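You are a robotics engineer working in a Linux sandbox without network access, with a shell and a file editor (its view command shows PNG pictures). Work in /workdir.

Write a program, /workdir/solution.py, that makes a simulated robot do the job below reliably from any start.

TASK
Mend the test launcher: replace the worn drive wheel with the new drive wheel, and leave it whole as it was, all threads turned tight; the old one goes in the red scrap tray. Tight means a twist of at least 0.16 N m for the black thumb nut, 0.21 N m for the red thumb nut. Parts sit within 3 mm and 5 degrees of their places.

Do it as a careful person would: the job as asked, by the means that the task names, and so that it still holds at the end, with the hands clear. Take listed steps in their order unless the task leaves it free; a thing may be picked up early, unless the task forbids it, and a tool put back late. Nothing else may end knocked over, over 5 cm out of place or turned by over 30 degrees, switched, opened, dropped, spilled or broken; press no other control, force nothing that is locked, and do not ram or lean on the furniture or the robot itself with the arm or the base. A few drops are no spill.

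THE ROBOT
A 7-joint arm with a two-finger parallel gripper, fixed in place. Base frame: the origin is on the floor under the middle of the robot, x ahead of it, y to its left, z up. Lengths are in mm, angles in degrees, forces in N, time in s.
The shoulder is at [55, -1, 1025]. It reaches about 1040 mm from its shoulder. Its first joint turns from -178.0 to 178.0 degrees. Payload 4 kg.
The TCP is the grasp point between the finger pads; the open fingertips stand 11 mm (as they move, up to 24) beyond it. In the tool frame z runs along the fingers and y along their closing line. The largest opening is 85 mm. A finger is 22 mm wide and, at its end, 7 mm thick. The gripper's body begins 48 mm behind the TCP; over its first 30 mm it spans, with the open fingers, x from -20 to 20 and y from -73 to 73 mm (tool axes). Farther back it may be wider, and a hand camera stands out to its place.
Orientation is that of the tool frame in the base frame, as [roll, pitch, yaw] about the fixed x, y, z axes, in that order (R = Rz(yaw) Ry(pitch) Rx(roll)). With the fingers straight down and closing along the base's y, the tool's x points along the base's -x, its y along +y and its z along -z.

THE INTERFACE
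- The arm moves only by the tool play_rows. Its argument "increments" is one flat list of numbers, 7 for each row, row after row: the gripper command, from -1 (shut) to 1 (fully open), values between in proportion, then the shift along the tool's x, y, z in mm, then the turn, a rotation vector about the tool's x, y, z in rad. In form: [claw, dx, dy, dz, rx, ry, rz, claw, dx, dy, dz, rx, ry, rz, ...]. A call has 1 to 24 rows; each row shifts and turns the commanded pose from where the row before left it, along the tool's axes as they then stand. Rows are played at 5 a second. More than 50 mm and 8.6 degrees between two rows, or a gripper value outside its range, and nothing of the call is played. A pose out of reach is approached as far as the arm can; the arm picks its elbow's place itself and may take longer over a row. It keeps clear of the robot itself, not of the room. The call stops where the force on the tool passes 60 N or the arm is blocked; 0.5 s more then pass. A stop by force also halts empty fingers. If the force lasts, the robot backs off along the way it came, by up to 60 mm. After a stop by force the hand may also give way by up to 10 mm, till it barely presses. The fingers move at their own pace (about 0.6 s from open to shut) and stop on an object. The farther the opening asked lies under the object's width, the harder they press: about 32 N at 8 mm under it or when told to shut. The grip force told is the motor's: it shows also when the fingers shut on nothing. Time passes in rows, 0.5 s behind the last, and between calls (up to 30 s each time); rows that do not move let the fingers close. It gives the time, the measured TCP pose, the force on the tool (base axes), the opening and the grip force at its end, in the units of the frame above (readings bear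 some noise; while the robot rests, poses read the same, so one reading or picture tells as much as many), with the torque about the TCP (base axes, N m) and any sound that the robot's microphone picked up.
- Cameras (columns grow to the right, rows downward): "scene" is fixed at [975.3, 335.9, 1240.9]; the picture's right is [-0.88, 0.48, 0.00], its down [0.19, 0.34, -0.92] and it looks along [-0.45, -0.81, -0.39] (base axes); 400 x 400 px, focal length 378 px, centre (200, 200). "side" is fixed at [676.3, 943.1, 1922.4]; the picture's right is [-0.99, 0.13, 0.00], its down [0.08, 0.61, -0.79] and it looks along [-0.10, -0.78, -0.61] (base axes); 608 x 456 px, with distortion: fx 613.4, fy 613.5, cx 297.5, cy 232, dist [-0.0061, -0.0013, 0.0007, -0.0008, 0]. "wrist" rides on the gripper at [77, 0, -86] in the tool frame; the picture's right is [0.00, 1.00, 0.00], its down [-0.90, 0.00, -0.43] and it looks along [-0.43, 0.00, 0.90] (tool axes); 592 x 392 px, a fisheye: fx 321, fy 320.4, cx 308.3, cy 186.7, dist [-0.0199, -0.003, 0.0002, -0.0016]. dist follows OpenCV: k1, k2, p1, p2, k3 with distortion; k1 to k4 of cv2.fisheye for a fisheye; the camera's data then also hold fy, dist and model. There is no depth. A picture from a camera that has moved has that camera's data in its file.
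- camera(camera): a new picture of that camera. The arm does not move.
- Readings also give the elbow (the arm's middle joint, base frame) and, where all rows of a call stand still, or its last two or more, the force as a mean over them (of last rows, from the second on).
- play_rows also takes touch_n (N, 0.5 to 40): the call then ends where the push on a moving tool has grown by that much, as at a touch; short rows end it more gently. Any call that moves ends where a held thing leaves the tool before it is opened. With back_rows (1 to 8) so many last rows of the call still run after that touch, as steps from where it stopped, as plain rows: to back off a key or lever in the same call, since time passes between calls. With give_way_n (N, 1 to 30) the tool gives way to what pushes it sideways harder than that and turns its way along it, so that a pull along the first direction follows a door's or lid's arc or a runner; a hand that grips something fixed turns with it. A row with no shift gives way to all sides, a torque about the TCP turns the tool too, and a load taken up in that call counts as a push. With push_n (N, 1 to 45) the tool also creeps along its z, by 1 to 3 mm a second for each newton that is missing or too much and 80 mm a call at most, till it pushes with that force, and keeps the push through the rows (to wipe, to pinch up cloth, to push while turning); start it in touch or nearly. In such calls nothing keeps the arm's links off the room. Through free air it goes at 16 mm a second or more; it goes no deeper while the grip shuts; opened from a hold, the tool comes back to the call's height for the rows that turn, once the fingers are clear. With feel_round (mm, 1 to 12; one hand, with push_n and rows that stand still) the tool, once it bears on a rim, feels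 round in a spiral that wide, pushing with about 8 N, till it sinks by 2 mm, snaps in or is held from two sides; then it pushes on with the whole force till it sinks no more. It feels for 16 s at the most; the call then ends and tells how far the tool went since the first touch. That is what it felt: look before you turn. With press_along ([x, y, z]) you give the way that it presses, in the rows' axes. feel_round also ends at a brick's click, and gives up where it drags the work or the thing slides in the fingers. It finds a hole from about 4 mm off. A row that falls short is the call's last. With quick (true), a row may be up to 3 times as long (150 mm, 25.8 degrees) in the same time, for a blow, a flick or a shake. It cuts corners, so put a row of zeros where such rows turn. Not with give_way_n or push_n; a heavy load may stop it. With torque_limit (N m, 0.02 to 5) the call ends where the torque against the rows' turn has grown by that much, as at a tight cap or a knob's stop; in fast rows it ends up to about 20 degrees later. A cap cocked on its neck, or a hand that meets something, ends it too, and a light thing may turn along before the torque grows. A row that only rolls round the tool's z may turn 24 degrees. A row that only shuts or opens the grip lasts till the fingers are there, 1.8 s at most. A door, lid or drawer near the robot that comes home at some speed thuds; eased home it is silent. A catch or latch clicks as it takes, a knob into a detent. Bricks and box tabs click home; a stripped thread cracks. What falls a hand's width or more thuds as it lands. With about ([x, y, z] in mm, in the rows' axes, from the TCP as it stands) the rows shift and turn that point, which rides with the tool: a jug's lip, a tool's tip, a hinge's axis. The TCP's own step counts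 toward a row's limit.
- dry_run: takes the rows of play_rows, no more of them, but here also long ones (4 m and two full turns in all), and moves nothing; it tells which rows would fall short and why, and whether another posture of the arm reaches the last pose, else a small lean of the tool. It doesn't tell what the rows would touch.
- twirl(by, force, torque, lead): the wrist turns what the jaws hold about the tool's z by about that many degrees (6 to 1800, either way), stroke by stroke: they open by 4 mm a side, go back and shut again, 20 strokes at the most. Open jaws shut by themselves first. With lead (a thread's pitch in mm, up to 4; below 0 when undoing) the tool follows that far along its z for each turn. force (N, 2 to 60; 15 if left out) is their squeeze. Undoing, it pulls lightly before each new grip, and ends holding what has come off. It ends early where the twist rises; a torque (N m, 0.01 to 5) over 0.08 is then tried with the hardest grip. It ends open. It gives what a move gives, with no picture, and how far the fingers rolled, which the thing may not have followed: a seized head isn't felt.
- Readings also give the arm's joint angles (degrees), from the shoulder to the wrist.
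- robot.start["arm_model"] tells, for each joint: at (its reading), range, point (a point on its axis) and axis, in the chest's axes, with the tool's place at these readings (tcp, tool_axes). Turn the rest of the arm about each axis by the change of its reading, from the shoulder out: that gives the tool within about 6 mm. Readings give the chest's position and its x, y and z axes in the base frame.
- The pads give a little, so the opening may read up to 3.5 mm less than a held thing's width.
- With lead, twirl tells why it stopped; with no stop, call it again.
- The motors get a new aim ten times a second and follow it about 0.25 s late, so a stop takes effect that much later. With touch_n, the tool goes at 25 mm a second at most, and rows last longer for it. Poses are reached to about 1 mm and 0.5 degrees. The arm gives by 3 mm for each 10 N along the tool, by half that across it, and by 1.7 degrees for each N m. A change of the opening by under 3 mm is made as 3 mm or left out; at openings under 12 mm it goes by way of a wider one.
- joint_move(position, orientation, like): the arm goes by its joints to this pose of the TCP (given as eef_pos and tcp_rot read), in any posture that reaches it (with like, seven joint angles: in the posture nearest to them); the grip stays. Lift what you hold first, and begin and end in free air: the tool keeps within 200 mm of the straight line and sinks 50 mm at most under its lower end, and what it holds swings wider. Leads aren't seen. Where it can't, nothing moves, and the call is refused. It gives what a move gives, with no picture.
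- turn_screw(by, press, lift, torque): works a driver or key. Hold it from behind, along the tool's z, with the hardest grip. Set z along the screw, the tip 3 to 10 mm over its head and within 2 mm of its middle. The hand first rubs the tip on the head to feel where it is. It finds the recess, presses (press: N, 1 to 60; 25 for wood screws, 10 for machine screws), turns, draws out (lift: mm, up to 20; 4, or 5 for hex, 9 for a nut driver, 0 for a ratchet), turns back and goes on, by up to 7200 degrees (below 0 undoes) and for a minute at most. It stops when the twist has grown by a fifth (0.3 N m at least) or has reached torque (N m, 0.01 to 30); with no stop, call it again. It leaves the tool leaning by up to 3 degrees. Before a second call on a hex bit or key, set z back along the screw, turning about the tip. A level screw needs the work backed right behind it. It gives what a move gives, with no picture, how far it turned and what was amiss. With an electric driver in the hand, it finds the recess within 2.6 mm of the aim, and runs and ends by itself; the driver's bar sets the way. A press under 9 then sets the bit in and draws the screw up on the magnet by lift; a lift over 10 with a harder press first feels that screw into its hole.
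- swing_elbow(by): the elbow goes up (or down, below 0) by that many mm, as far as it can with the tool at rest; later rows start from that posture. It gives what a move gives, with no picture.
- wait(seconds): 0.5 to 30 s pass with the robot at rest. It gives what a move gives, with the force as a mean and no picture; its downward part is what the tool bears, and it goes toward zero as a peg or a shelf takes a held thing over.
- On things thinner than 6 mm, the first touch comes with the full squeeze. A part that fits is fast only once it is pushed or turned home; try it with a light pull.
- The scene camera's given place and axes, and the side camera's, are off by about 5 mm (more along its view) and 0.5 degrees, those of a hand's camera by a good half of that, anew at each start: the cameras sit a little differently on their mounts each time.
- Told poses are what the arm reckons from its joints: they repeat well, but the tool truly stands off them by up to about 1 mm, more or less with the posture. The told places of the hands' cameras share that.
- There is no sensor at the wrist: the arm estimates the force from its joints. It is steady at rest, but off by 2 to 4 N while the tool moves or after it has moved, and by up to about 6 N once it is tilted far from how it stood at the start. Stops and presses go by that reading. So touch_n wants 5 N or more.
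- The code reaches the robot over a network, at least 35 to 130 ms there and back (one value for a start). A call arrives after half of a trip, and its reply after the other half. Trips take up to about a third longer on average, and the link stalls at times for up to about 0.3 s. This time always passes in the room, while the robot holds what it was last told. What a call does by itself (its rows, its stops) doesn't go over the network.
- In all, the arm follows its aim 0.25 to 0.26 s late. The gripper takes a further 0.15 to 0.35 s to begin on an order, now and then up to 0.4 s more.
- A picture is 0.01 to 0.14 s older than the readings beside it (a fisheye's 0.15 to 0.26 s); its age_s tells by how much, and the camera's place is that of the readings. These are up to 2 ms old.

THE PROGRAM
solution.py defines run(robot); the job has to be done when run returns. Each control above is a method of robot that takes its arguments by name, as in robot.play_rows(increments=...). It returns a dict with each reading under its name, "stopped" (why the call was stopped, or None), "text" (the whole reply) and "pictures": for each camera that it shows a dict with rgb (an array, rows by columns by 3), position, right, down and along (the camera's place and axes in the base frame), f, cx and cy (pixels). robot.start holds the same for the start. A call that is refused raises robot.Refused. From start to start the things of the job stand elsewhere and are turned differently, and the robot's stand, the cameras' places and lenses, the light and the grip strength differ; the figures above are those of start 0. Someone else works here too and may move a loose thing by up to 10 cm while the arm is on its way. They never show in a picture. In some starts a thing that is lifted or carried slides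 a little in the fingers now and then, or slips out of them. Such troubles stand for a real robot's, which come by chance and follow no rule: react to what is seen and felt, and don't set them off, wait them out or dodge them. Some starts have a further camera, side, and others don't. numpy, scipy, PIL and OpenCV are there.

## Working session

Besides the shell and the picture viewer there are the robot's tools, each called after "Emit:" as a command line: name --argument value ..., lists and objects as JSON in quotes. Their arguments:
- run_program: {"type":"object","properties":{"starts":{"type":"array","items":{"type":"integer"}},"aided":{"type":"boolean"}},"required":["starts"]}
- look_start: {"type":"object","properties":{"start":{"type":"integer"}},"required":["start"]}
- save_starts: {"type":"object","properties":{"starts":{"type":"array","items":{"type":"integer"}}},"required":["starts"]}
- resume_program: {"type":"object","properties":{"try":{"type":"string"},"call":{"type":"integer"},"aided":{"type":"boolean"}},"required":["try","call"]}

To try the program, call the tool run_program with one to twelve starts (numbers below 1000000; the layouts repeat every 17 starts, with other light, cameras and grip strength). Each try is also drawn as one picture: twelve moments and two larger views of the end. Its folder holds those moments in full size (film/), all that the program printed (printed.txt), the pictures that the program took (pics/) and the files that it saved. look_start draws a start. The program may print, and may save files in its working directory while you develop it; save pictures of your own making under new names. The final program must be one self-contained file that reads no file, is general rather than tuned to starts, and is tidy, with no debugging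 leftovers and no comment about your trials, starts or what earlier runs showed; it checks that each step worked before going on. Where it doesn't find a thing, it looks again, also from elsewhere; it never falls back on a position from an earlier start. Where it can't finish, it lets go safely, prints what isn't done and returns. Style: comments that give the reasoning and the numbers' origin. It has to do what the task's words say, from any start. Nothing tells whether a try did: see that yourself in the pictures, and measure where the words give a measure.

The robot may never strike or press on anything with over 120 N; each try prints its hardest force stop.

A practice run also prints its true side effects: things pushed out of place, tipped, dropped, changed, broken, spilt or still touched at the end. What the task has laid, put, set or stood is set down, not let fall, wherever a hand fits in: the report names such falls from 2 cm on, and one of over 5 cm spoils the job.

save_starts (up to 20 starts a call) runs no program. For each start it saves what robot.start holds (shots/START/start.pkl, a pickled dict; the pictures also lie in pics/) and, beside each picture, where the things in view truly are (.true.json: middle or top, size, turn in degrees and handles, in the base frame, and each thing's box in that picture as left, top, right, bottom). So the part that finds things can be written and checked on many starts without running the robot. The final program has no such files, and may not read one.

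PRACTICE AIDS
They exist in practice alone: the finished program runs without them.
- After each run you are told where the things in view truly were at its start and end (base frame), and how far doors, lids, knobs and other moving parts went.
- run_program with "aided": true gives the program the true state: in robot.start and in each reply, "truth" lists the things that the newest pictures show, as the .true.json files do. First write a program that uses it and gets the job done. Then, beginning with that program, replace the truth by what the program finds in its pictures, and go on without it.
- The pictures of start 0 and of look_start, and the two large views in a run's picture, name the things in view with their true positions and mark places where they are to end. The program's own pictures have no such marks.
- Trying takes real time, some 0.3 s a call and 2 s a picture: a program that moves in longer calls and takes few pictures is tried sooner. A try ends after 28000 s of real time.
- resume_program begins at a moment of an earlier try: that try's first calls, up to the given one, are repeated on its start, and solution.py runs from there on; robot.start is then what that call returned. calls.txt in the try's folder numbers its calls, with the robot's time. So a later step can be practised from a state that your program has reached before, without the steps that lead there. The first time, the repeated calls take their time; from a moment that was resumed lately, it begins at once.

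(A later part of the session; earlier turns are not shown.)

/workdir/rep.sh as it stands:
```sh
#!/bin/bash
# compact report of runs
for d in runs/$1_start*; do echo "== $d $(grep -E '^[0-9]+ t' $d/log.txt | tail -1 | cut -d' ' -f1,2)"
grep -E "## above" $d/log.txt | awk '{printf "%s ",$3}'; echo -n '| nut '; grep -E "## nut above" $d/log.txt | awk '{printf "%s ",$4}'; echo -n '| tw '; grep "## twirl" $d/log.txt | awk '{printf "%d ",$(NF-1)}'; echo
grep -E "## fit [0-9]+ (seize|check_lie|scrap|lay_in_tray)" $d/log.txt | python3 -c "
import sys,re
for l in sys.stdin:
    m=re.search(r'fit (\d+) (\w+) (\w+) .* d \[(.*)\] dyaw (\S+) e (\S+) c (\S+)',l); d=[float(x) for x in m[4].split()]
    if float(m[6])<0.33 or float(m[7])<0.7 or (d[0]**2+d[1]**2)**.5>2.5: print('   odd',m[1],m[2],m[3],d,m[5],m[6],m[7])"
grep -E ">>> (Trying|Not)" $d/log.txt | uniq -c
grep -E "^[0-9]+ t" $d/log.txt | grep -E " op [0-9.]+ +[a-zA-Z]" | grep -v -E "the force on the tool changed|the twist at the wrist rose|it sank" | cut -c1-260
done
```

Emit:
run_program --starts '[112,113,114,115,116,117,118,119,120,121,122,123]'

```text
start 112: the program ran to its end; ended at 1209 s after 531 calls; force stops 0; side effects: none; picture: runs/028_start112/film.png
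truly, at the start (base frame, mm): wheel guard middle [453.0, -382.0, 860.0], turned -135.0 degrees; drive wheel middle [482.0, -353.0, 814.0], turned -135.0 degrees; drive wheel middle [262.0, -421.0, 751.0], turned -177.0 degrees; black thumb nut middle [482.0, -353.0, 833.0], turned -135.0 degrees; red thumb nut middle [523.0, -311.0, 863.0], turned -135.0 degrees; red thumb nut middle [382.0, -453.0, 863.0], turned -135.0 degrees; worn drive wheel middle [424.0, -411.0, 814.0], turned -135.0 degrees; red scrap tray top [587.0, -177.0, 743.0], turned -135.0 degrees
truly, at the end (base frame, mm): wheel guard middle [453.0, -382.0, 860.0], turned -135.0 degrees; drive wheel middle [482.0, -353.0, 814.0], turned -135.0 degrees; drive wheel middle [424.0, -411.0, 814.0], turned -132.0 degrees; black thumb nut middle [482.0, -353.0, 833.0], turned -135.0 degrees; red thumb nut middle [523.0, -311.0, 863.0], turned -149.0 degrees; red thumb nut middle [382.0, -453.0, 863.0], turned -175.0 degrees; worn drive wheel middle [587.0, -177.0, 755.0], turned 135.0 degrees; red scrap tray top [587.0, -177.0, 743.0], turned -135.0 degrees; leaflet middle [596.0, -647.0, 873.0], turned -152.0 degrees
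Step: find the launcher, the new wheel and the tray.
Step: take off the red nuts and the guard.
Step: take the worn wheel off and put it in the tray.
Step: fit the new wheel and tighten the black nuts.
Step: fit the guard and tighten the red nuts.
Done: the new wheel is in, the launcher is whole and tight, the worn wheel is in the tray.

start 113: the program ran to its end; ended at 1274 s after 540 calls; force stops 0; side effects: none; picture: runs/028_start113/film.png
truly, at the start (base frame, mm): wheel guard middle [523.0, -453.0, 860.0], turned -135.0 degrees; drive wheel middle [552.0, -424.0, 814.0], turned -135.0 degrees; drive wheel middle [357.0, -475.0, 751.0], turned 130.0 degrees; red thumb nut middle [594.0, -382.0, 863.0], turned -135.0 degrees; red thumb nut middle [452.0, -523.0, 863.0], turned -135.0 degrees; worn drive wheel middle [494.0, -482.0, 814.0], turned -135.0 degrees; red scrap tray top [658.0, -248.0, 743.0], turned -135.0 degrees; scrap tray middle [658.0, -248.0, 755.0], turned -135.0 degrees
truly, at the end (base frame, mm): wheel guard middle [523.0, -451.0, 860.0], turned -135.0 degrees; drive wheel middle [552.0, -424.0, 814.0], turned -135.0 degrees; drive wheel middle [494.0, -482.0, 814.0], turned 156.0 degrees; red thumb nut middle [594.0, -382.0, 863.0], turned -153.0 degrees; red thumb nut middle [452.0, -523.0, 863.0], turned -149.0 degrees; worn drive wheel middle [657.0, -248.0, 755.0], turned -165.0 degrees; red scrap tray top [658.0, -248.0, 743.0], turned -135.0 degrees; leaflet middle [635.0, -747.0, 873.0], turned -153.0 degrees; scrap tray middle [658.0, -248.0, 755.0], turned -135.0 degrees
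Step: find the launcher, the new wheel and the tray.
Step: take off the red nuts and the guard.
Step: take the worn wheel off and put it in the tray.
Step: fit the new wheel and tighten the black nuts.
Step: fit the guard and tighten the red nuts.
Done: the new wheel is in, the launcher is whole and tight, the worn wheel is in the tray.

start 114: the program ran to its end; ended at 1281 s after 542 calls; force stops 0; side effects: none; picture: runs/028_start114/film.png
truly, at the start (base frame, mm): wheel guard middle [417.0, -488.0, 860.0], turned -135.0 degrees; drive wheel middle [446.0, -459.0, 814.0], turned -135.0 degrees; drive wheel middle [568.0, -467.0, 751.0], turned -156.0 degrees; black thumb nut middle [446.0, -459.0, 833.0], turned -135.0 degrees; red thumb nut middle [488.0, -417.0, 863.0], turned -135.0 degrees; black thumb nut middle [388.0, -517.0, 833.0], turned -135.0 degrees; red thumb nut middle [346.0, -559.0, 863.0], turned -135.0 degrees; worn drive wheel middle [388.0, -517.0, 814.0], turned -135.0 degrees; red scrap tray top [551.0, -283.0, 743.0], turned -135.0 degrees; used cork middle [688.0, -133.0, 753.0], turned 15.0 degrees; used frame middle [714.0, -126.0, 757.0], turned 15.0 degrees
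truly, at the end (base frame, mm): wheel guard middle [418.0, -488.0, 860.0], turned -135.0 degrees; drive wheel middle [446.0, -459.0, 814.0], turned -135.0 degrees; drive wheel middle [388.0, -517.0, 814.0], turned -121.0 degrees; black thumb nut middle [446.0, -459.0, 833.0], turned -135.0 degrees; red thumb nut middle [488.0, -417.0, 863.0], turned -101.0 degrees; black thumb nut middle [388.0, -517.0, 833.0], turned -112.0 degrees; red thumb nut middle [346.0, -559.0, 863.0], turned -152.0 degrees; worn drive wheel middle [552.0, -283.0, 755.0], turned 136.0 degrees; red scrap tray top [552.0, -283.0, 743.0], turned -135.0 degrees; leaflet middle [661.0, -668.0, 873.0], turned -130.0 degrees
Step: find the launcher, the new wheel and the tray.
Step: take off the red nuts and the guard.
Step: take the worn wheel off and put it in the tray.
Step: fit the new wheel and tighten the black nuts.
Step: fit the guard and tighten the red nuts.
Done: the new wheel is in, the launcher is whole and tight, the worn wheel is in the tray.

start 115: the program ran to its end; ended at 1243 s after 527 calls; force stops 0; side effects: none; picture: runs/028_start115/film.png
truly, at the start (base frame, mm): wheel guard middle [417.0, -417.0, 860.0], turned -135.0 degrees; drive wheel middle [446.0, -388.0, 814.0], turned -135.0 degrees; drive wheel middle [497.0, -469.0, 751.0], turned -40.0 degrees; black thumb nut middle [446.0, -388.0, 833.0], turned -135.0 degrees; red thumb nut middle [488.0, -347.0, 863.0], turned -135.0 degrees; black thumb nut middle [388.0, -446.0, 833.0], turned -135.0 degrees; red thumb nut middle [346.0, -488.0, 863.0], turned -135.0 degrees; worn drive wheel middle [388.0, -446.0, 814.0], turned -135.0 degrees; red scrap tray top [551.0, -212.0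, 743.0], turned -135.0 degrees
truly, at the end (base frame, mm): wheel guard middle [418.0, -417.0, 860.0], turned -135.0 degrees; drive wheel middle [446.0, -388.0, 814.0], turned -135.0 degrees; drive wheel middle [388.0, -446.0, 814.0], turned -10.0 degrees; black thumb nut middle [446.0, -388.0, 833.0], turned -135.0 degrees; red thumb nut middle [488.0, -347.0, 863.0], turned -18.0 degrees; black thumb nut middle [388.0, -446.0, 833.0], turned -55.0 degrees; red thumb nut middle [346.0, -488.0, 863.0], turned -160.0 degrees; worn drive wheel middle [552.0, -213.0, 755.0], turned 135.0 degrees; red scrap tray top [552.0, -212.0, 743.0], turned -135.0 degrees; leaflet middle [654.0, -583.0, 873.0], turned -127.0 degrees
Step: find the launcher, the new wheel and the tray.
Step: take off the red nuts and the guard.
Step: take the worn wheel off and put it in the tray.
Step: fit the new wheel and tighten the black nuts.
Step: fit the guard and tighten the red nuts.
Done: the new wheel is in, the launcher is whole and tight, the worn wheel is in the tray.

start 116: the program ran to its end; ended at 1208 s after 507 calls; force stops 0; side effects: none; picture: runs/028_start116/film.png
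truly, at the start (base frame, mm): wheel guard middle [488.0, -347.0, 860.0], turned -135.0 degrees; drive wheel middle [517.0, -318.0, 814.0], turned -135.0 degrees; drive wheel middle [460.0, -232.0, 751.0], turned 133.0 degrees; black thumb nut middle [517.0, -318.0, 833.0], turned -135.0 degrees; red thumb nut middle [559.0, -276.0, 863.0], turned -135.0 degrees; red thumb nut middle [417.0, -417.0, 863.0], turned -135.0 degrees; worn drive wheel middle [459.0, -376.0, 814.0], turned -135.0 degrees; red scrap tray top [639.0, -222.0, 743.0], turned -82.0 degrees
truly, at the end (base frame, mm): wheel guard middle [488.0, -347.0, 860.0], turned -135.0 degrees; drive wheel middle [517.0, -318.0, 814.0], turned -135.0 degrees; drive wheel middle [459.0, -375.0, 814.0], turned 178.0 degrees; black thumb nut middle [517.0, -318.0, 833.0], turned -133.0 degrees; red thumb nut middle [559.0, -276.0, 863.0], turned -165.0 degrees; black thumb nut middle [459.0, -376.0, 833.0], turned -134.0 degrees; red thumb nut middle [417.0, -417.0, 863.0], turned 165.0 degrees; worn drive wheel middle [638.0, -223.0, 755.0], turned -150.0 degrees; red scrap tray top [639.0, -222.0, 743.0], turned -82.0 degrees; leaflet middle [713.0, -539.0, 873.0], turned -124.0 degrees; scrap tray middle [639.0, -222.0, 755.0], turned -82.0 degrees
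Step: find the launcher, the new wheel and the tray.
Step: take off the red nuts and the guard.
Step: take the worn wheel off and put it in the tray.
Step: fit the new wheel and tighten the black nuts.
Step: fit the guard and tighten the red nuts.
Done: the new wheel is in, the launcher is whole and tight, the worn wheel is in the tray.

start 117: the program ran to its end; ended at 1224 s after 538 calls; force stops 0; side effects: none; picture: runs/028_start117/film.png
truly, at the start (base frame, mm): wheel guard middle [453.0, -382.0, 860.0], turned -135.0 degrees; drive wheel middle [482.0, -353.0, 814.0], turned -135.0 degrees; drive wheel middle [145.0, -535.0, 751.0], turned -95.0 degrees; black thumb nut middle [482.0, -353.0, 833.0], turned -135.0 degrees; red thumb nut middle [523.0, -311.0, 863.0], turned -135.0 degrees; red thumb nut middle [382.0, -453.0, 863.0], turned -135.0 degrees; worn drive wheel middle [424.0, -411.0, 814.0], turned -135.0 degrees; red scrap tray top [587.0, -177.0, 743.0], turned -135.0 degrees
truly, at the end (base frame, mm): wheel guard middle [454.0, -381.0, 860.0], turned -135.0 degrees; drive wheel middle [482.0, -353.0, 814.0], turned -135.0 degrees; drive wheel middle [424.0, -411.0, 814.0], turned -50.0 degrees; black thumb nut middle [482.0, -353.0, 833.0], turned -135.0 degrees; red thumb nut middle [523.0, -311.0, 863.0], turned -148.0 degrees; black thumb nut middle [424.0, -411.0, 833.0], turned -171.0 degrees; red thumb nut middle [382.0, -453.0, 863.0], turned -135.0 degrees; worn drive wheel middle [588.0, -177.0, 755.0], turned -180.0 degrees; red scrap tray top [587.0, -177.0, 743.0], turned -135.0 degrees; leaflet middle [744.0, -523.0, 873.0], turned -146.0 degrees
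Step: find the launcher, the new wheel and the tray.
Step: take off the red nuts and the guard.
Step: take the worn wheel off and put it in the tray.
Step: fit the new wheel and tighten the black nuts.
Trying again: the arm fell short.
Trying again: the arm fell short.
Trying again: the arm fell short.
Trying again: the arm fell short.
Step: fit the guard and tighten the red nuts.
Done: the new wheel is in, the launcher is whole and tight, the worn wheel is in the tray.

start 118: the program ran to its end; ended at 1198 s after 513 calls; force stops 0; side effects: none; picture: runs/028_start118/film.png
truly, at the start (base frame, mm): wheel guard middle [488.0, -488.0, 860.0], turned -135.0 degrees; drive wheel middle [517.0, -459.0, 814.0], turned -135.0 degrees; drive wheel middle [583.0, -581.0, 751.0], turned -124.0 degrees; black thumb nut middle [517.0, -459.0, 833.0], turned -135.0 degrees; red thumb nut middle [559.0, -417.0, 863.0], turned -135.0 degrees; black thumb nut middle [459.0, -517.0, 833.0], turned -135.0 degrees; red thumb nut middle [417.0, -559.0, 863.0], turned -135.0 degrees; worn drive wheel middle [459.0, -517.0, 814.0], turned -135.0 degrees; red scrap tray top [622.0, -283.0, 743.0], turned -135.0 degrees
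truly, at the end (base frame, mm): wheel guard middle [488.0, -488.0, 860.0], turned -135.0 degrees; drive wheel middle [517.0, -459.0, 814.0], turned -135.0 degrees; drive wheel middle [459.0, -517.0, 814.0], turned -168.0 degrees; black thumb nut middle [517.0, -459.0, 833.0], turned -135.0 degrees; red thumb nut middle [559.0, -417.0, 863.0], turned -153.0 degrees; black thumb nut middle [459.0, -517.0, 833.0], turned -114.0 degrees; red thumb nut middle [417.0, -559.0, 863.0], turned 163.0 degrees; worn drive wheel middle [621.0, -282.0, 755.0], turned 150.0 degrees; red scrap tray top [623.0, -283.0, 743.0], turned -135.0 degrees; scrap tray middle [623.0, -283.0, 755.0], turned -135.0 degrees
Step: find the launcher, the new wheel and the tray.
Step: take off the red nuts and the guard.
Step: take the worn wheel off and put it in the tray.
Step: fit the new wheel and tighten the black nuts.
Step: fit the guard and tighten the red nuts.
Done: the new wheel is in, the launcher is whole and tight, the worn wheel is in the tray.

start 119: the program ran to its end; ended at 1241 s after 521 calls; force stops 0; side effects: none; picture: runs/028_start119/film.png
truly, at the start (base frame, mm): wheel guard middle [594.0, -382.0, 860.0], turned -135.0 degrees; drive wheel middle [623.0, -353.0, 814.0], turned -135.0 degrees; drive wheel middle [512.0, -620.0, 751.0], turned 77.0 degrees; black thumb nut middle [623.0, -353.0, 833.0], turned -135.0 degrees; red thumb nut middle [665.0, -311.0, 863.0], turned -135.0 degrees; black thumb nut middle [565.0, -411.0, 833.0], turned -135.0 degrees; red thumb nut middle [523.0, -453.0, 863.0], turned -135.0 degrees; worn drive wheel middle [565.0, -411.0, 814.0], turned -135.0 degrees; red scrap tray top [717.0, -246.0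, 745.0], turned 148.0 degrees
truly, at the end (base frame, mm): wheel guard middle [593.0, -382.0, 860.0], turned -135.0 degrees; drive wheel middle [623.0, -353.0, 814.0], turned -135.0 degrees; drive wheel middle [565.0, -411.0, 814.0], turned 136.0 degrees; black thumb nut middle [623.0, -353.0, 833.0], turned -133.0 degrees; red thumb nut middle [665.0, -311.0, 863.0], turned 125.0 degrees; black thumb nut middle [565.0, -411.0, 833.0], turned -172.0 degrees; red thumb nut middle [523.0, -453.0, 863.0], turned -140.0 degrees; worn drive wheel middle [718.0, -245.0, 757.0], turned -60.0 degrees; red scrap tray top [717.0, -246.0, 745.0], turned 148.0 degrees; scrap tray middle [717.0, -246.0, 757.0], turned 148.0 degrees; leaflet middle [890.0, -568.0, 873.0], turned -134.0 degrees
Step: find the launcher, the new wheel and the tray.
Step: take off the red nuts and the guard.
Step: take the worn wheel off and put it in the tray.
Step: fit the new wheel and tighten the black nuts.
Step: fit the guard and tighten the red nuts.
Done: the new wheel is in, the launcher is whole and tight, the worn wheel is in the tray.

start 120: the program ran to its end; ended at 1271 s after 539 calls; force stops 0; side effects: none; picture: runs/028_start120/film.png
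truly, at the start (base frame, mm): wheel guard middle [523.0, -382.0, 860.0], turned -135.0 degrees; drive wheel middle [552.0, -353.0, 814.0], turned -135.0 degrees; drive wheel middle [353.0, -525.0, 751.0], turned 78.0 degrees; black thumb nut middle [552.0, -353.0, 833.0], turned -135.0 degrees; red thumb nut middle [594.0, -311.0, 863.0], turned -135.0 degrees; black thumb nut middle [494.0, -411.0, 833.0], turned -135.0 degrees; red thumb nut middle [452.0, -453.0, 863.0], turned -135.0 degrees; worn drive wheel middle [494.0, -411.0, 814.0], turned -135.0 degrees; red scrap tray top [658.0, -177.0, 743.0], turned -135.0 degrees
truly, at the end (base frame, mm): wheel guard middle [524.0, -382.0, 860.0], turned -135.0 degrees; drive wheel middle [552.0, -353.0, 814.0], turned -135.0 degrees; drive wheel middle [494.0, -411.0, 814.0], turned 138.0 degrees; black thumb nut middle [552.0, -353.0, 833.0], turned -134.0 degrees; red thumb nut middle [594.0, -311.0, 863.0], turned 14.0 degrees; black thumb nut middle [494.0, -411.0, 833.0], turned -146.0 degrees; red thumb nut middle [452.0, -453.0, 863.0], turned -172.0 degrees; worn drive wheel middle [657.0, -175.0, 755.0], turned 150.0 degrees; red scrap tray top [658.0, -177.0, 743.0], turned -135.0 degrees; leaflet middle [603.0, -578.0, 873.0], turned -126.0 degrees
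Step: find the launcher, the new wheel and the tray.
Step: take off the red nuts and the guard.
Step: take the worn wheel off and put it in the tray.
Step: fit the new wheel and tighten the black nuts.
Step: fit the guard and tighten the red nuts.
Done: the new wheel is in, the launcher is whole and tight, the worn wheel is in the tray.

start 121: the program ran to its end; ended at 1190 s after 485 calls; force stops 0; side effects: none; picture: runs/028_start121/film.png
truly, at the start (base frame, mm): wheel guard middle [488.0, -488.0, 860.0], turned -135.0 degrees; drive wheel middle [517.0, -459.0, 814.0], turned -135.0 degrees; drive wheel middle [281.0, -554.0, 751.0], turned 163.0 degrees; black thumb nut middle [517.0, -459.0, 833.0], turned -135.0 degrees; red thumb nut middle [559.0, -417.0, 863.0], turned -135.0 degrees; black thumb nut middle [459.0, -517.0, 833.0], turned -135.0 degrees; red thumb nut middle [417.0, -559.0, 863.0], turned -135.0 degrees; worn drive wheel middle [459.0, -517.0, 814.0], turned -135.0 degrees; red scrap tray top [634.0, -383.0, 747.0], turned 135.0 degrees
truly, at the end (base frame, mm): wheel guard middle [488.0, -487.0, 860.0], turned -135.0 degrees; drive wheel middle [517.0, -459.0, 814.0], turned -135.0 degrees; drive wheel middle [459.0, -517.0, 814.0], turned 163.0 degrees; black thumb nut middle [517.0, -459.0, 833.0], turned -135.0 degrees; red thumb nut middle [559.0, -417.0, 863.0], turned 175.0 degrees; black thumb nut middle [459.0, -517.0, 833.0], turned -97.0 degrees; red thumb nut middle [417.0, -559.0, 863.0], turned -153.0 degrees; worn drive wheel middle [635.0, -383.0, 759.0], turned -120.0 degrees; red scrap tray top [634.0, -383.0, 747.0], turned 135.0 degrees; scrap tray middle [635.0, -382.0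, 759.0], turned 135.0 degrees; leaflet middle [774.0, -605.0, 873.0], turned -152.0 degrees
Step: find the launcher, the new wheel and the tray.
Step: take off the red nuts and the guard.
Step: take the worn wheel off and put it in the tray.
Step: fit the new wheel and tighten the black nuts.
Step: fit the guard and tighten the red nuts.
Done: the new wheel is in, the launcher is whole and tight, the worn wheel is in the tray.

start 122: the program ran to its end; ended at 1216 s after 520 calls; force stops 0; side effects: none; picture: runs/028_start122/film.png
truly, at the start (base frame, mm): wheel guard middle [417.0, -347.0, 860.0], turned -135.0 degrees; drive wheel middle [446.0, -318.0, 814.0], turned -135.0 degrees; drive wheel middle [247.0, -522.0, 751.0], turned 170.0 degrees; black thumb nut middle [446.0, -318.0, 833.0], turned -135.0 degrees; red thumb nut middle [488.0, -276.0, 863.0], turned -135.0 degrees; black thumb nut middle [388.0, -376.0, 833.0], turned -135.0 degrees; red thumb nut middle [346.0, -417.0, 863.0], turned -135.0 degrees; worn drive wheel middle [388.0, -376.0, 814.0], turned -135.0 degrees; red scrap tray top [552.0, -142.0, 743.0], turned -135.0 degrees; scrap tray middle [552.0, -142.0, 755.0], turned -135.0 degrees; used cork middle [688.0, 8.0, 753.0], turned 15.0 degrees; used frame middle [714.0, 15.0, 757.0], turned 15.0 degrees
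truly, at the end (base frame, mm): wheel guard middle [418.0, -346.0, 860.0], turned -135.0 degrees; drive wheel middle [446.0, -318.0, 814.0], turned -135.0 degrees; drive wheel middle [388.0, -375.0, 814.0], turned -160.0 degrees; black thumb nut middle [446.0, -318.0, 833.0], turned -134.0 degrees; red thumb nut middle [488.0, -276.0, 863.0], turned -161.0 degrees; black thumb nut middle [388.0, -376.0, 833.0], turned -158.0 degrees; red thumb nut middle [346.0, -417.0, 863.0], turned 95.0 degrees; worn drive wheel middle [553.0, -143.0, 755.0], turned -180.0 degrees; red scrap tray top [552.0, -142.0, 743.0], turned -135.0 degrees; leaflet middle [564.0, -631.0, 873.0], turned -152.0 degrees
Step: find the launcher, the new wheel and the tray.
Step: take off the red nuts and the guard.
Step: take the worn wheel off and put it in the tray.
Step: fit the new wheel and tighten the black nuts.
Step: fit the guard and tighten the red nuts.
Done: the new wheel is in, the launcher is whole and tight, the worn wheel is in the tray.

start 123: the program ran to its end; ended at 1272 s after 531 calls; force stops 0; side effects: none; picture: runs/028_start123/film.png
truly, at the start (base frame, mm): wheel guard middle [452.0, -382.0, 860.0], turned -135.0 degrees; drive wheel middle [481.0, -353.0, 814.0], turned -135.0 degrees; drive wheel middle [380.0, -584.0, 751.0], turned -139.0 degrees; black thumb nut middle [481.0, -353.0, 833.0], turned -135.0 degrees; red thumb nut middle [523.0, -311.0, 863.0], turned -135.0 degrees; black thumb nut middle [423.0, -411.0, 833.0], turned -135.0 degrees; red thumb nut middle [382.0, -453.0, 863.0], turned -135.0 degrees; worn drive wheel middle [423.0, -411.0, 814.0], turned -135.0 degrees; red scrap tray top [587.0, -177.0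, 743.0], turned -135.0 degrees; scrap tray middle [587.0, -177.0, 755.0], turned -135.0 degrees
truly, at the end (base frame, mm): wheel guard middle [453.0, -382.0, 860.0], turned -135.0 degrees; drive wheel middle [481.0, -353.0, 814.0], turned -135.0 degrees; drive wheel middle [424.0, -411.0, 814.0], turned -138.0 degrees; black thumb nut middle [481.0, -353.0, 833.0], turned -135.0 degrees; red thumb nut middle [523.0, -311.0, 863.0], turned -108.0 degrees; black thumb nut middle [423.0, -411.0, 833.0], turned -109.0 degrees; red thumb nut middle [382.0, -453.0, 863.0], turned -153.0 degrees; worn drive wheel middle [587.0, -177.0, 755.0], turned 135.0 degrees; red scrap tray top [587.0, -177.0, 743.0], turned -135.0 degrees; leaflet middle [591.0, -601.0, 873.0], turned -130.0 degrees
Step: find the launcher, the new wheel and the tray.
Step: take off the red nuts and the guard.
Step: take the worn wheel off and put it in the tray.
Step: fit the new wheel and tighten the black nuts.
Step: fit the guard and tighten the red nuts.
Done: the new wheel is in, the launcher is whole and tight, the worn wheel is in the tray.
```

```bash
cd /workdir && ls && ./rep.sh 028 2>&1 | tail -60
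```

```text
base.py
cam.py
cs.py
data.py
dev.py
e1.py
e2.py
e3.py
e4.py
e5.py
ed.py
ev.sh
lib.py
ls_starts.py
mk.sh
mont.py
p1.py
p2.py
pics
rep.sh
runpic.py
runs
sh.sh
shots
solution.py
start0
t1.py
tp.py
tp10.py
tp11.py
tp12.py
tp13.py
tp14.py
tp2.py
tp3.py
tp4.py
tp5.py
tp6.py
tp7.py
tp8.py
tp9.py
tq1.py
tq10.py
tq2.py
tq3.py
tq4.py
tq5.py
tq6.py
tq7.py
tq8.py
tq9.py
v
== runs/028_start112 531 t1209
-0.0 0.1 -0.0 -0.21 -0.4 | nut 0.3 0.4 0.0 0.2 | tw 175 1 23 1 165 1 165 1 
== runs/028_start113 540 t1274
0.1 0.0 -0.6 -0.1 -0.6 | nut 0.6 0.4 0.1 0.1 | tw 192 1 23 1 157 1 193 1 
== runs/028_start114 542 t1281
32.88 0.01 3.6 -0.9 0.0 4.7 -0.7 -0.5 | nut 0.4 0.5 0.1 0.1 | tw 193 1 17 0 203 1 192 1 
   odd 248 seize orange [-9.95, -1.39, 0.0] 0.0 0.03 0.0
== runs/028_start115 527 t1243
0.01 0.1 0.0 -0.5 -0.7 | nut 0.6 0.3 0.1 0.0 | tw 151 0 22 1 165 1 202 1 
== runs/028_start116 507 t1208
0.0 0.4 -0.1 -0.29 -0.3 | nut 0.5 0.4 0.0 0.2 | tw 203 1 1 23 190 1 202 7 
== runs/028_start117 538 t1224
0.2 -0.2 0.1 -0.1 -0.3 | nut 0.1 0.6 -0.2 0.0 | tw 150 20 22 1 163 1 165 1 
      4 >>> Trying again: the arm fell short.
== runs/028_start118 513 t1198
0.09 0.3 -0.2 -0.4 -0.3 | nut 0.4 0.3 -0.2 -0.2 | tw 150 1 22 1 155 1 189 1 
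== runs/028_start119 521 t1241
32.8 0.39 0.2 -0.4 -0.67 -0.6 | nut 0.1 0.5 -0.1 -0.2 | tw 193 1 1 2 183 1 192 1 
== runs/028_start120 539 t1271
-0.0 0.3 0.1 -0.4 -0.5 | nut 0.3 0.4 0.0 0.1 | tw 154 1 0 23 192 1 241 1 
   odd 282 seize black [-7.9, -3.1, 0.0] 0.0 0.02 0.0
   odd 402 seize red [-3.13, -2.83, 0.0] 0.0 0.7 1.0
== runs/028_start121 485 t1190
-0.1 0.0 0.3 -0.5 -0.6 | nut 0.4 0.5 0.0 -0.1 | tw 143 0 22 1 192 1 183 1 
   odd 231 lay_in_tray red [1.82, 2.46, 0.0] -0.2 0.55 1.0
   odd 239 scrap brown [1.46, 2.03, 1.68] 0.0 0.48 1.0
== runs/028_start122 520 t1216
-0.1 0.0 0.1 4.8 -0.55 -1.49 | nut 0.3 0.7 0.1 -0.3 | tw 171 1 7 21 178 1 175 1 
== runs/028_start123 531 t1272
32.5 -0.1 0.1 -0.1 -0.3 -0.3 | nut 0.7 0.7 0.0 0.0 | tw 177 1 23 1 164 1 191 1 
```

```bash
cd /workdir && cat p1.py
```

```text
"""Mend the test launcher: swap its worn drive wheel for the new one.

The red nuts, the guard and the worn wheel's black nut come off and wait on the
table. The worn wheel is set down in the scrap tray, the new one goes onto its
shaft, and the other parts go back on in reverse order and are turned tight.

Lengths are in mm, angles in degrees, places in the base frame. The parts' sizes
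were measured on the parts; every place is found anew with the cameras.
"""
import contextlib
import copy
import itertools
from dataclasses import dataclass, replace

import cv2
import numpy as np
from scipy.optimize import least_squares
from scipy.spatial.transform import Rotation

UP = np.array([0.0, 0.0, 1.0])


class Unfinished(Exception):
    """The job cannot go on."""


class Setback(Unfinished):
    """A step went wrong in a way that a fresh look and a fresh grip may cure."""


def turned(yaw):
    return Rotation.from_euler("z", yaw, degrees=True).as_matrix()


def wrap(angle, period=360.0):
    return (angle + period / 2) % period - period / 2


def apart(a, b):
    """Distance in plan."""
    return np.linalg.norm(np.asarray(a)[..., :2] - np.asarray(b)[..., :2], axis=-1)


def at_level(point, level):
    return np.array([point[0], point[1], level], float)


def plan_grid(middle, reach, cell):
    steps = np.arange(-int(reach / cell), int(reach / cell) + 1) * cell
    x, y = np.meshgrid(steps, steps)
    return np.dstack([x, y, 0 * x]) + middle


# ------------------------------------------------------------------ the parts

@dataclass(frozen=True)
class Shape:
    """A level, rounded rectangle, placed from the middle of a part's top face."""
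    length: float
    width: float
    corner: float = 0.0
    along: float = 0.0
    rise: float = 0.0
    arched: bool = False  # the back of a lying cylinder: it falls away to both sides

    @property
    def size(self):
        return max(self.length, self.width)

    def distance(self, points):
        """Distance in plan from the outline, below 0 inside."""
        a = np.abs(points[..., 0] - self.along) - self.length / 2 + self.corner
        b = np.abs(points[..., 1]) - self.width / 2 + self.corner
        outside = np.hypot(np.maximum(a, 0), np.maximum(b, 0))
        return outside + np.minimum(np.maximum(a, b), 0) - self.corner

    def outline(self):
        """Points along the outline and the outward direction at each."""
        half = np.array([self.length, self.width, 0]) / 2 - [self.corner, self.corner, 0]
        points, normals = [], []
        if self.corner:
            normals = [turned(a)[:, 0] for a in np.arange(5, 360, 10)]
            points = [np.sign(n) * half + self.corner * n for n in normals]
        for axis, side in itertools.product((0, 1), (-1, 1)):
            normal, count = side * np.eye(3)[axis], int(half[1 - axis] / 2)
            for k in (np.arange(count) + 0.5) * 2 / max(count, 1) - 1:
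                points.append(normal * (half + self.corner) + k * half * np.eye(3)[1 - axis])
                normals.append(normal)
        points, radius = np.array(points) + [self.along, 0, self.rise], self.width / 2
        if self.arched:
            points[:, 2] += np.sqrt(np.maximum(radius**2 - points[:, 1]**2, 0)) - radius
        return points, np.array(normals)


def disc(diameter, along=0.0, rise=0.0):
    return Shape(diameter, diameter, diameter / 2, along, rise)


@dataclass(frozen=True)
class Kind:
    colour: str
    face: Shape          # the top face
    marks: tuple         # bores, hub or handle: outlines of other colours on it
    height: float        # from the foot to the top face
    girth: float = 0.0   # width between the fingers
    gape: float = 0.0    # opening on the way in
    bite: float = 0.0    # how far the fingertips reach below the top face
    waist: float = 0.0   # from the foot to the middle of a round body
    threaded: bool = False

    @property
    def round(self):
        return self.face.length == self.face.width

    @property
    def pinned(self):
        """Its look on the launcher, where the studs fill the guard's holes."""
        return replace(self, marks=self.marks[:1])

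    @property
    def crown(self):
        """How far the part stands above its top face."""
        return max([0.0] + [mark.rise for mark in self.marks])


# The launcher: x runs along it from its middle, heights count from the table.
STUD_X, SHAFT_X = 100.0, 41.0
STUD_TOP, SHAFT_TOP = 129.0, 97.0
WHEEL_TOP, BLACK_NUT_TOP, GUARD_TOP, RED_NUT_TOP = 85.0, 100.0, 116.0, 131.0
DECK = Kind(None, Shape(230, 110), (), 55.0)
TABS = Kind(None, Shape(274, 24), (), 5.0)
POST = Kind(None, disc(14), (), STUD_TOP)
SHAFT = Kind(None, disc(12), (), SHAFT_TOP)
PITCH = 1.25  # M8, right-handed
THREAD = 7.8  # a loose nut rests this far above its seat: 6.0 to 6.4 turns

# The bites leave the fingertips 3 to 5 mm above what the part stands on.
RED_NUT = Kind("red", disc(29.6), (disc(8.6),), 15.0, 29.6, 39.0, 12.0, 10.0, threaded=True)
BLACK_NUT = replace(RED_NUT, colour="black")
COLLAR, COLLAR_HEIGHT = 16.5, 5.0  # a nut stands on a collar with a brass face
WHEEL = Kind("orange", disc(58), (disc(36),), 22.0, 58.0, 70.0, 16.5, 11.0)
WORN_WHEEL = replace(WHEEL, colour="brown")
GUARD = Kind("yellow", Shape(228, 42),
             (Shape(49, 13, rise=16.0), disc(9.4, -STUD_X), disc(9.4, STUD_X)),
             8.0, 14.0, 40.0, -3.0)
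TRAY = Kind("red", Shape(130, 100, 11), (), 30.0)
TRAY_WALL, TRAY_FLOOR = 5.0, 4.0
# The guard as it looks while the red nuts hold it down: the launcher's signature.
CLOSED_GUARD = Kind("yellow", GUARD.face,
                    (GUARD.marks[0], disc(29.6, -STUD_X, 15.0), disc(29.6, STUD_X, 15.0)), 8.0)


def lies(kind):
    """The ways that a part may come to rest. A quarter turn leads from each to the next."""
    if not kind.round:
        return [kind]
    body, radius = kind.height - COLLAR_HEIGHT * kind.threaded, kind.girth / 2
    on_edge = replace(kind, face=Shape(body, kind.girth, arched=True), marks=(),
                      height=kind.girth, bite=radius + 7, waist=radius)
    if not kind.threaded:
        return [on_edge, kind]
    collar_up = tuple(replace(mark, rise=COLLAR_HEIGHT) for mark in (disc(COLLAR), *kind.marks))
    collar_back = Shape(COLLAR_HEIGHT, COLLAR, 0, -kind.height / 2, COLLAR / 2 - radius, arched=True)
    return [replace(kind, marks=collar_up, height=body, bite=body - 3, waist=body / 2),
            replace(on_edge, marks=(collar_back,)), kind]


@dataclass(eq=False)
class Part:
    name: str
    kind: Kind              # as it lies now
    top: np.ndarray = None  # middle of the top face; None while it is not known
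    yaw: float = 0.0

    def __post_init__(self):
        self.upright = self.kind

    def distance(self, points, shape=None):
        return (shape or self.kind.face).distance((points - self.top) @ turned(self.yaw))

    def hull(self, margin=0.0):
        """Points round the part's top and foot, and across its underside."""
        points, normals = self.kind.face.outline()
        rim, foot = points * [1, 1, 0] + margin * normals, self.kind.height * UP
        return self.top + np.vstack([rim, rim - foot, rim / 2 - foot]) @ turned(self.yaw).T


# --------------------------------------------------------------------- seeing

TABLE_GREEN = np.float32([0.365, 0.45, 0.39])  # in a picture that shows the steel hubs grey


@dataclass
class Sighting:
    top: np.ndarray
    yaw: float
    edges: float   # how clearly the weakest of its outlines shows, 0 to 1
    colour: float  # share of the face that has the right colour

    @property
    def sure(self):
        """Good colour makes up for faint edges (black in shade), and the reverse (glare)."""
        return self.edges > 0.22 and self.edges + self.colour / 2 > 0.66


class View:
    """A picture with its camera. mount corrects the camera's told place and axes."""

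    def __init__(self, picture, mount=np.zeros(6)):
        self.picture = picture
        self.focal = np.array([picture["f"], picture.get("fy", picture["f"])], float)
        self.middle = np.array([picture["cx"], picture["cy"]], float)
        self.dist = np.array(picture.get("dist", np.zeros(4)), float)
        self.remount(mount)
        rgb = cv2.GaussianBlur(np.asarray(picture["rgb"], np.float32) / 255, (0, 0), 0.7)
        # The root lifts the shadows, where a black nut's bore would else hardly show.
        self.lab = cv2.cvtColor(rgb**0.6, cv2.COLOR_RGB2Lab)
        # The table's green is the same everywhere, so it tells this picture's cast and exposure.
        table = rgb[self.classify(rgb)["green"] > 0]
        self.colours = self.classify(rgb * TABLE_GREEN / np.median(table, axis=0) if len(table) > 2000 else rgb)
        self.open = np.ones(rgb.shape[:2], np.float32)

    @staticmethod
    def classify(rgb):
        """Masks by hue and saturation, which shade and exposure change least."""
        hue, sat, value = cv2.split(cv2.cvtColor(rgb, cv2.COLOR_RGB2HSV))
        hue = wrap(hue - 120) + 120
        # Near black, grain makes up hue and saturation. So the dull green of the table is told
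        # from a shaded black nut by its excess of green: about 0.11 against 0.01.
        excess = rgb @ np.float32([-1, 2, -1]) / (rgb.sum(axis=2) + 0.08)
        masks = {
            "red": (hue > -20) & (hue < 13) & (sat > 0.28),
            "scarlet": (hue > -20) & (hue < 3.6) & (sat > 0.28),  # the nuts' hue is 2, the tray's 5
            "orange": (hue > 13) & (hue < 35) & (sat > 0.55),
            "brown": (hue > 5) & (hue < 40) & (sat > 0.15) & (sat < 0.55),
            "yellow": (hue > 35) & (hue < 60) & (sat > 0.4),
            "green": (hue > 85) & (hue < 178) & (excess > 0.045),
            "black": (excess < 0.06) & (sat * value < 0.13 * value + 0.012) & (value < 0.4),
        }
        return {name: mask.astype(np.float32) for name, mask in masks.items()}

    def remount(self, mount):
        told = np.array([self.picture[k] for k in ("right", "down", "along")], float).T
        self.origin = np.array(self.picture["position"], float) + told @ mount[:3]
        self.axes = told @ Rotation.from_rotvec(mount[3:]).as_matrix()

    def project(self, points):
        q = (np.asarray(points, float) - self.origin) @ self.axes
        off, k = np.hypot(q[..., 0], q[..., 1]) + 1e-9, self.dist
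        # Past 1.3 rad off the axis nothing is in a picture, and the lens models fold back.
        t = np.minimum(np.arctan2(off, q[..., 2]), 1.3)
        if self.picture.get("model") == "fisheye":
            radius = t * (1 + k[0] * t**2 + k[1] * t**4 + k[2] * t**6 + k[3] * t**8)
        else:
            t = np.minimum(np.tan(t), 1.2)
            radius = t * (1 + k[0] * t**2 + k[1] * t**4)
        return self.middle + self.focal * q[..., :2] * (radius / off)[..., None]

    def sample(self, image, points):
        """The image at a two-dimensional array of points; 0 outside the picture."""
        return cv2.remap(image, self.project(points).astype(np.float32), None, cv2.INTER_LINEAR)

    def less(self, bodies):
        """The same view, with these convex bodies and what they hide left out."""
        view = copy.copy(self)
        view.open = self.open.copy()
        for points in bodies:
            hull = cv2.convexHull(np.round(self.project(points)).astype(np.int32))
            cv2.fillConvexPoly(view.open, hull, 0.0)
            cv2.polylines(view.open, [hull], True, 0.0, 3)
        return view

    def painted(self, colour, mask):
        """The same view, with another mask for a colour."""
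        view = copy.copy(self)
        view.colours = {**self.colours, colour: mask}
        return view

    def search(self, kind, near, reach, most=4):
        """Rough matches at near's level, best first, as (score, top, yaw).

        The score is how much more of the kind's colour lies on its face than in a
        band round it. Both must be half in view at least.
        """
        cell, band = min(kind.face.size / 12, 6.0), min(kind.face.size / 4, 14.0)
        half = np.hypot(kind.face.length, kind.face.width) / 2 + band
        ground = plan_grid(near, reach + half, cell)
        seen = self.sample(self.open, ground)
        tinted = self.sample(self.colours[kind.colour], ground) * seen

        def share(region):
            kernel = region.astype(np.float32) / region.sum()
            in_view = cv2.filter2D(seen, -1, kernel)
            return np.where(in_view > 0.5, cv2.filter2D(tinted, -1, kernel) / (in_view + 1e-6), np.nan)

        scores, yaws = [], [0.0] if kind.round else np.arange(0.0, 180.0, 6.0)
        for yaw in yaws:
            local = plan_grid(np.zeros(3), half, cell) @ turned(yaw)
            edge = kind.face.distance(local)
            face = np.all([edge < 0] + [mark.distance(local) > 0 for mark in kind.marks], axis=0)
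            scores.append(np.nan_to_num(share(face) - share((edge > 0) & (edge < band))))
        score, found = np.max(scores, axis=0) * (apart(ground, near) <= reach), []
        while len(found) < most and score.max() > 0.25:
            i, j = np.unravel_index(score.argmax(), score.shape)
            found.append((score[i, j], ground[i, j], yaws[np.argmax([s[i, j] for s in scores])]))
            score[apart(ground, ground[i, j]) < 0.6 * kind.face.width] = 0
        return found

    def edges(self, kind, tops, axes, gap):
        """How clearly each outline of the kind shows, for each of many poses.

        Colours are compared gap mm to both sides of the outline, less their change
        along it. The measure levels off, so that one harsh shadow cannot outweigh
        a whole faint rim. Outlines that are mostly hidden give nan.
        """
        strengths = []
        for shape in (kind.face, *kind.marks):
            points, normals = (np.einsum("kij,nj->kni", axes, a) for a in shape.outline())
            points = points + tops[:, None]
            across, along = (
                np.linalg.norm(self.sample(self.lab, points + gap * way)
                               - self.sample(self.lab, points - gap * way), axis=-1)
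                for way in (normals, np.cross(axes[:, None, :, 2], normals)))
            step = np.maximum(across - along, 0)
            seen = self.sample(self.open, points + gap * normals)
            mean = (seen * step / (step + 8)).sum(1) / (seen.sum(1) + 1e-6)
            strengths.append(np.where(seen.mean(1) > 0.25, mean, np.nan))
        return np.array(strengths)

    def fit(self, kind, top, yaw=0.0, span=6.0, depth=0.0):
        """Move the kind's outlines onto the picture's edges, on ever finer grids.

        span is how far off top may be in plan, depth how far along the line of sight.
        """
        pixel = np.linalg.norm(top - self.origin) / self.focal[0]
        sight = (top - self.origin) / abs(top[2] - self.origin[2])
        lever = np.radians(kind.face.size / 2)
        step = span / 4
        for wide in (4, 2, 1, 1, 1, 1):
            line, few = np.arange(-wide, wide + 1) * step, np.arange(-1, 2) * step
            x, y, z, spin = np.array(list(itertools.product(
                line, line, few * 3 * depth / span if depth else [0.0],
                [0.0] if kind.round else few * 1.5 / lever))).T
            tops = top + np.c_[x, y, 0 * x] + z[:, None] * sight
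            axes = Rotation.from_euler("z", (yaw + spin)[:, None], degrees=True).as_matrix()
            strengths = self.edges(kind, tops, axes, max(0.8 * step, 1.2 * pixel))
            best = np.argmax(np.nansum(strengths, axis=0))
            top, yaw, step = tops[best], yaw + spin[best], step * 0.55
        clear = strengths[:, best]
        weakest = 0.0 if np.isnan(clear[0]) else np.nanmin(clear)
        return Sighting(top, yaw, weakest, self.tint(kind, top, yaw))

    def share(self, colour, top, yaw, local):
        """How many of these points about a part, as far as they are in view, have the colour."""
        points = (top + local @ turned(yaw).T)[None]
        seen = self.sample(self.open, points)
        return (self.sample(self.colours[colour], points) * seen).sum() / (seen.sum() + 1e-6)

    def tint(self, kind, top, yaw=0.0):
        local = plan_grid(np.zeros(3), kind.face.size / 2, kind.face.width / 20)
        face = np.all([kind.face.distance(local) < -1]
                      + [mark.distance(local) > 1 for mark in kind.marks], axis=0)
        return self.share(kind.colour, top, yaw, local[face])

    def table_round(self, kind, top, yaw):
        """How much of what surrounds a part is bare table."""
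        points, normals = kind.face.outline()
        return self.share("green", top, yaw, points + 7 * normals - kind.height / 2 * UP)

    def find(self, kind, near, reach):
        """The best sure sighting of a kind of part at near's level, if there is one."""
        fits = [self.fit(kind, top, yaw + turn, 8.0) for _, top, yaw in self.search(kind, near, reach, 2)
                for turn in ((0, 180) if kind.face.arched else (0,))]
        # A part on its edge is a plain rectangle, which many things half resemble.
        fits = [seen for seen in fits if seen.sure and seen.edges > 0.36 * kind.face.arched]
        return max(fits, key=lambda seen: seen.edges, default=None)

    def launchers(self, levels):
        """Rough matches of the closed guard at any of these levels, best first."""
        found = []
        for level in levels:
            ahead = self.axes[:, 2] * (level - self.origin[2]) / self.axes[2, 2]
            found += self.search(CLOSED_GUARD, self.origin + ahead, 500.0, 2)
        return sorted(found, key=lambda match: -match[0])
```

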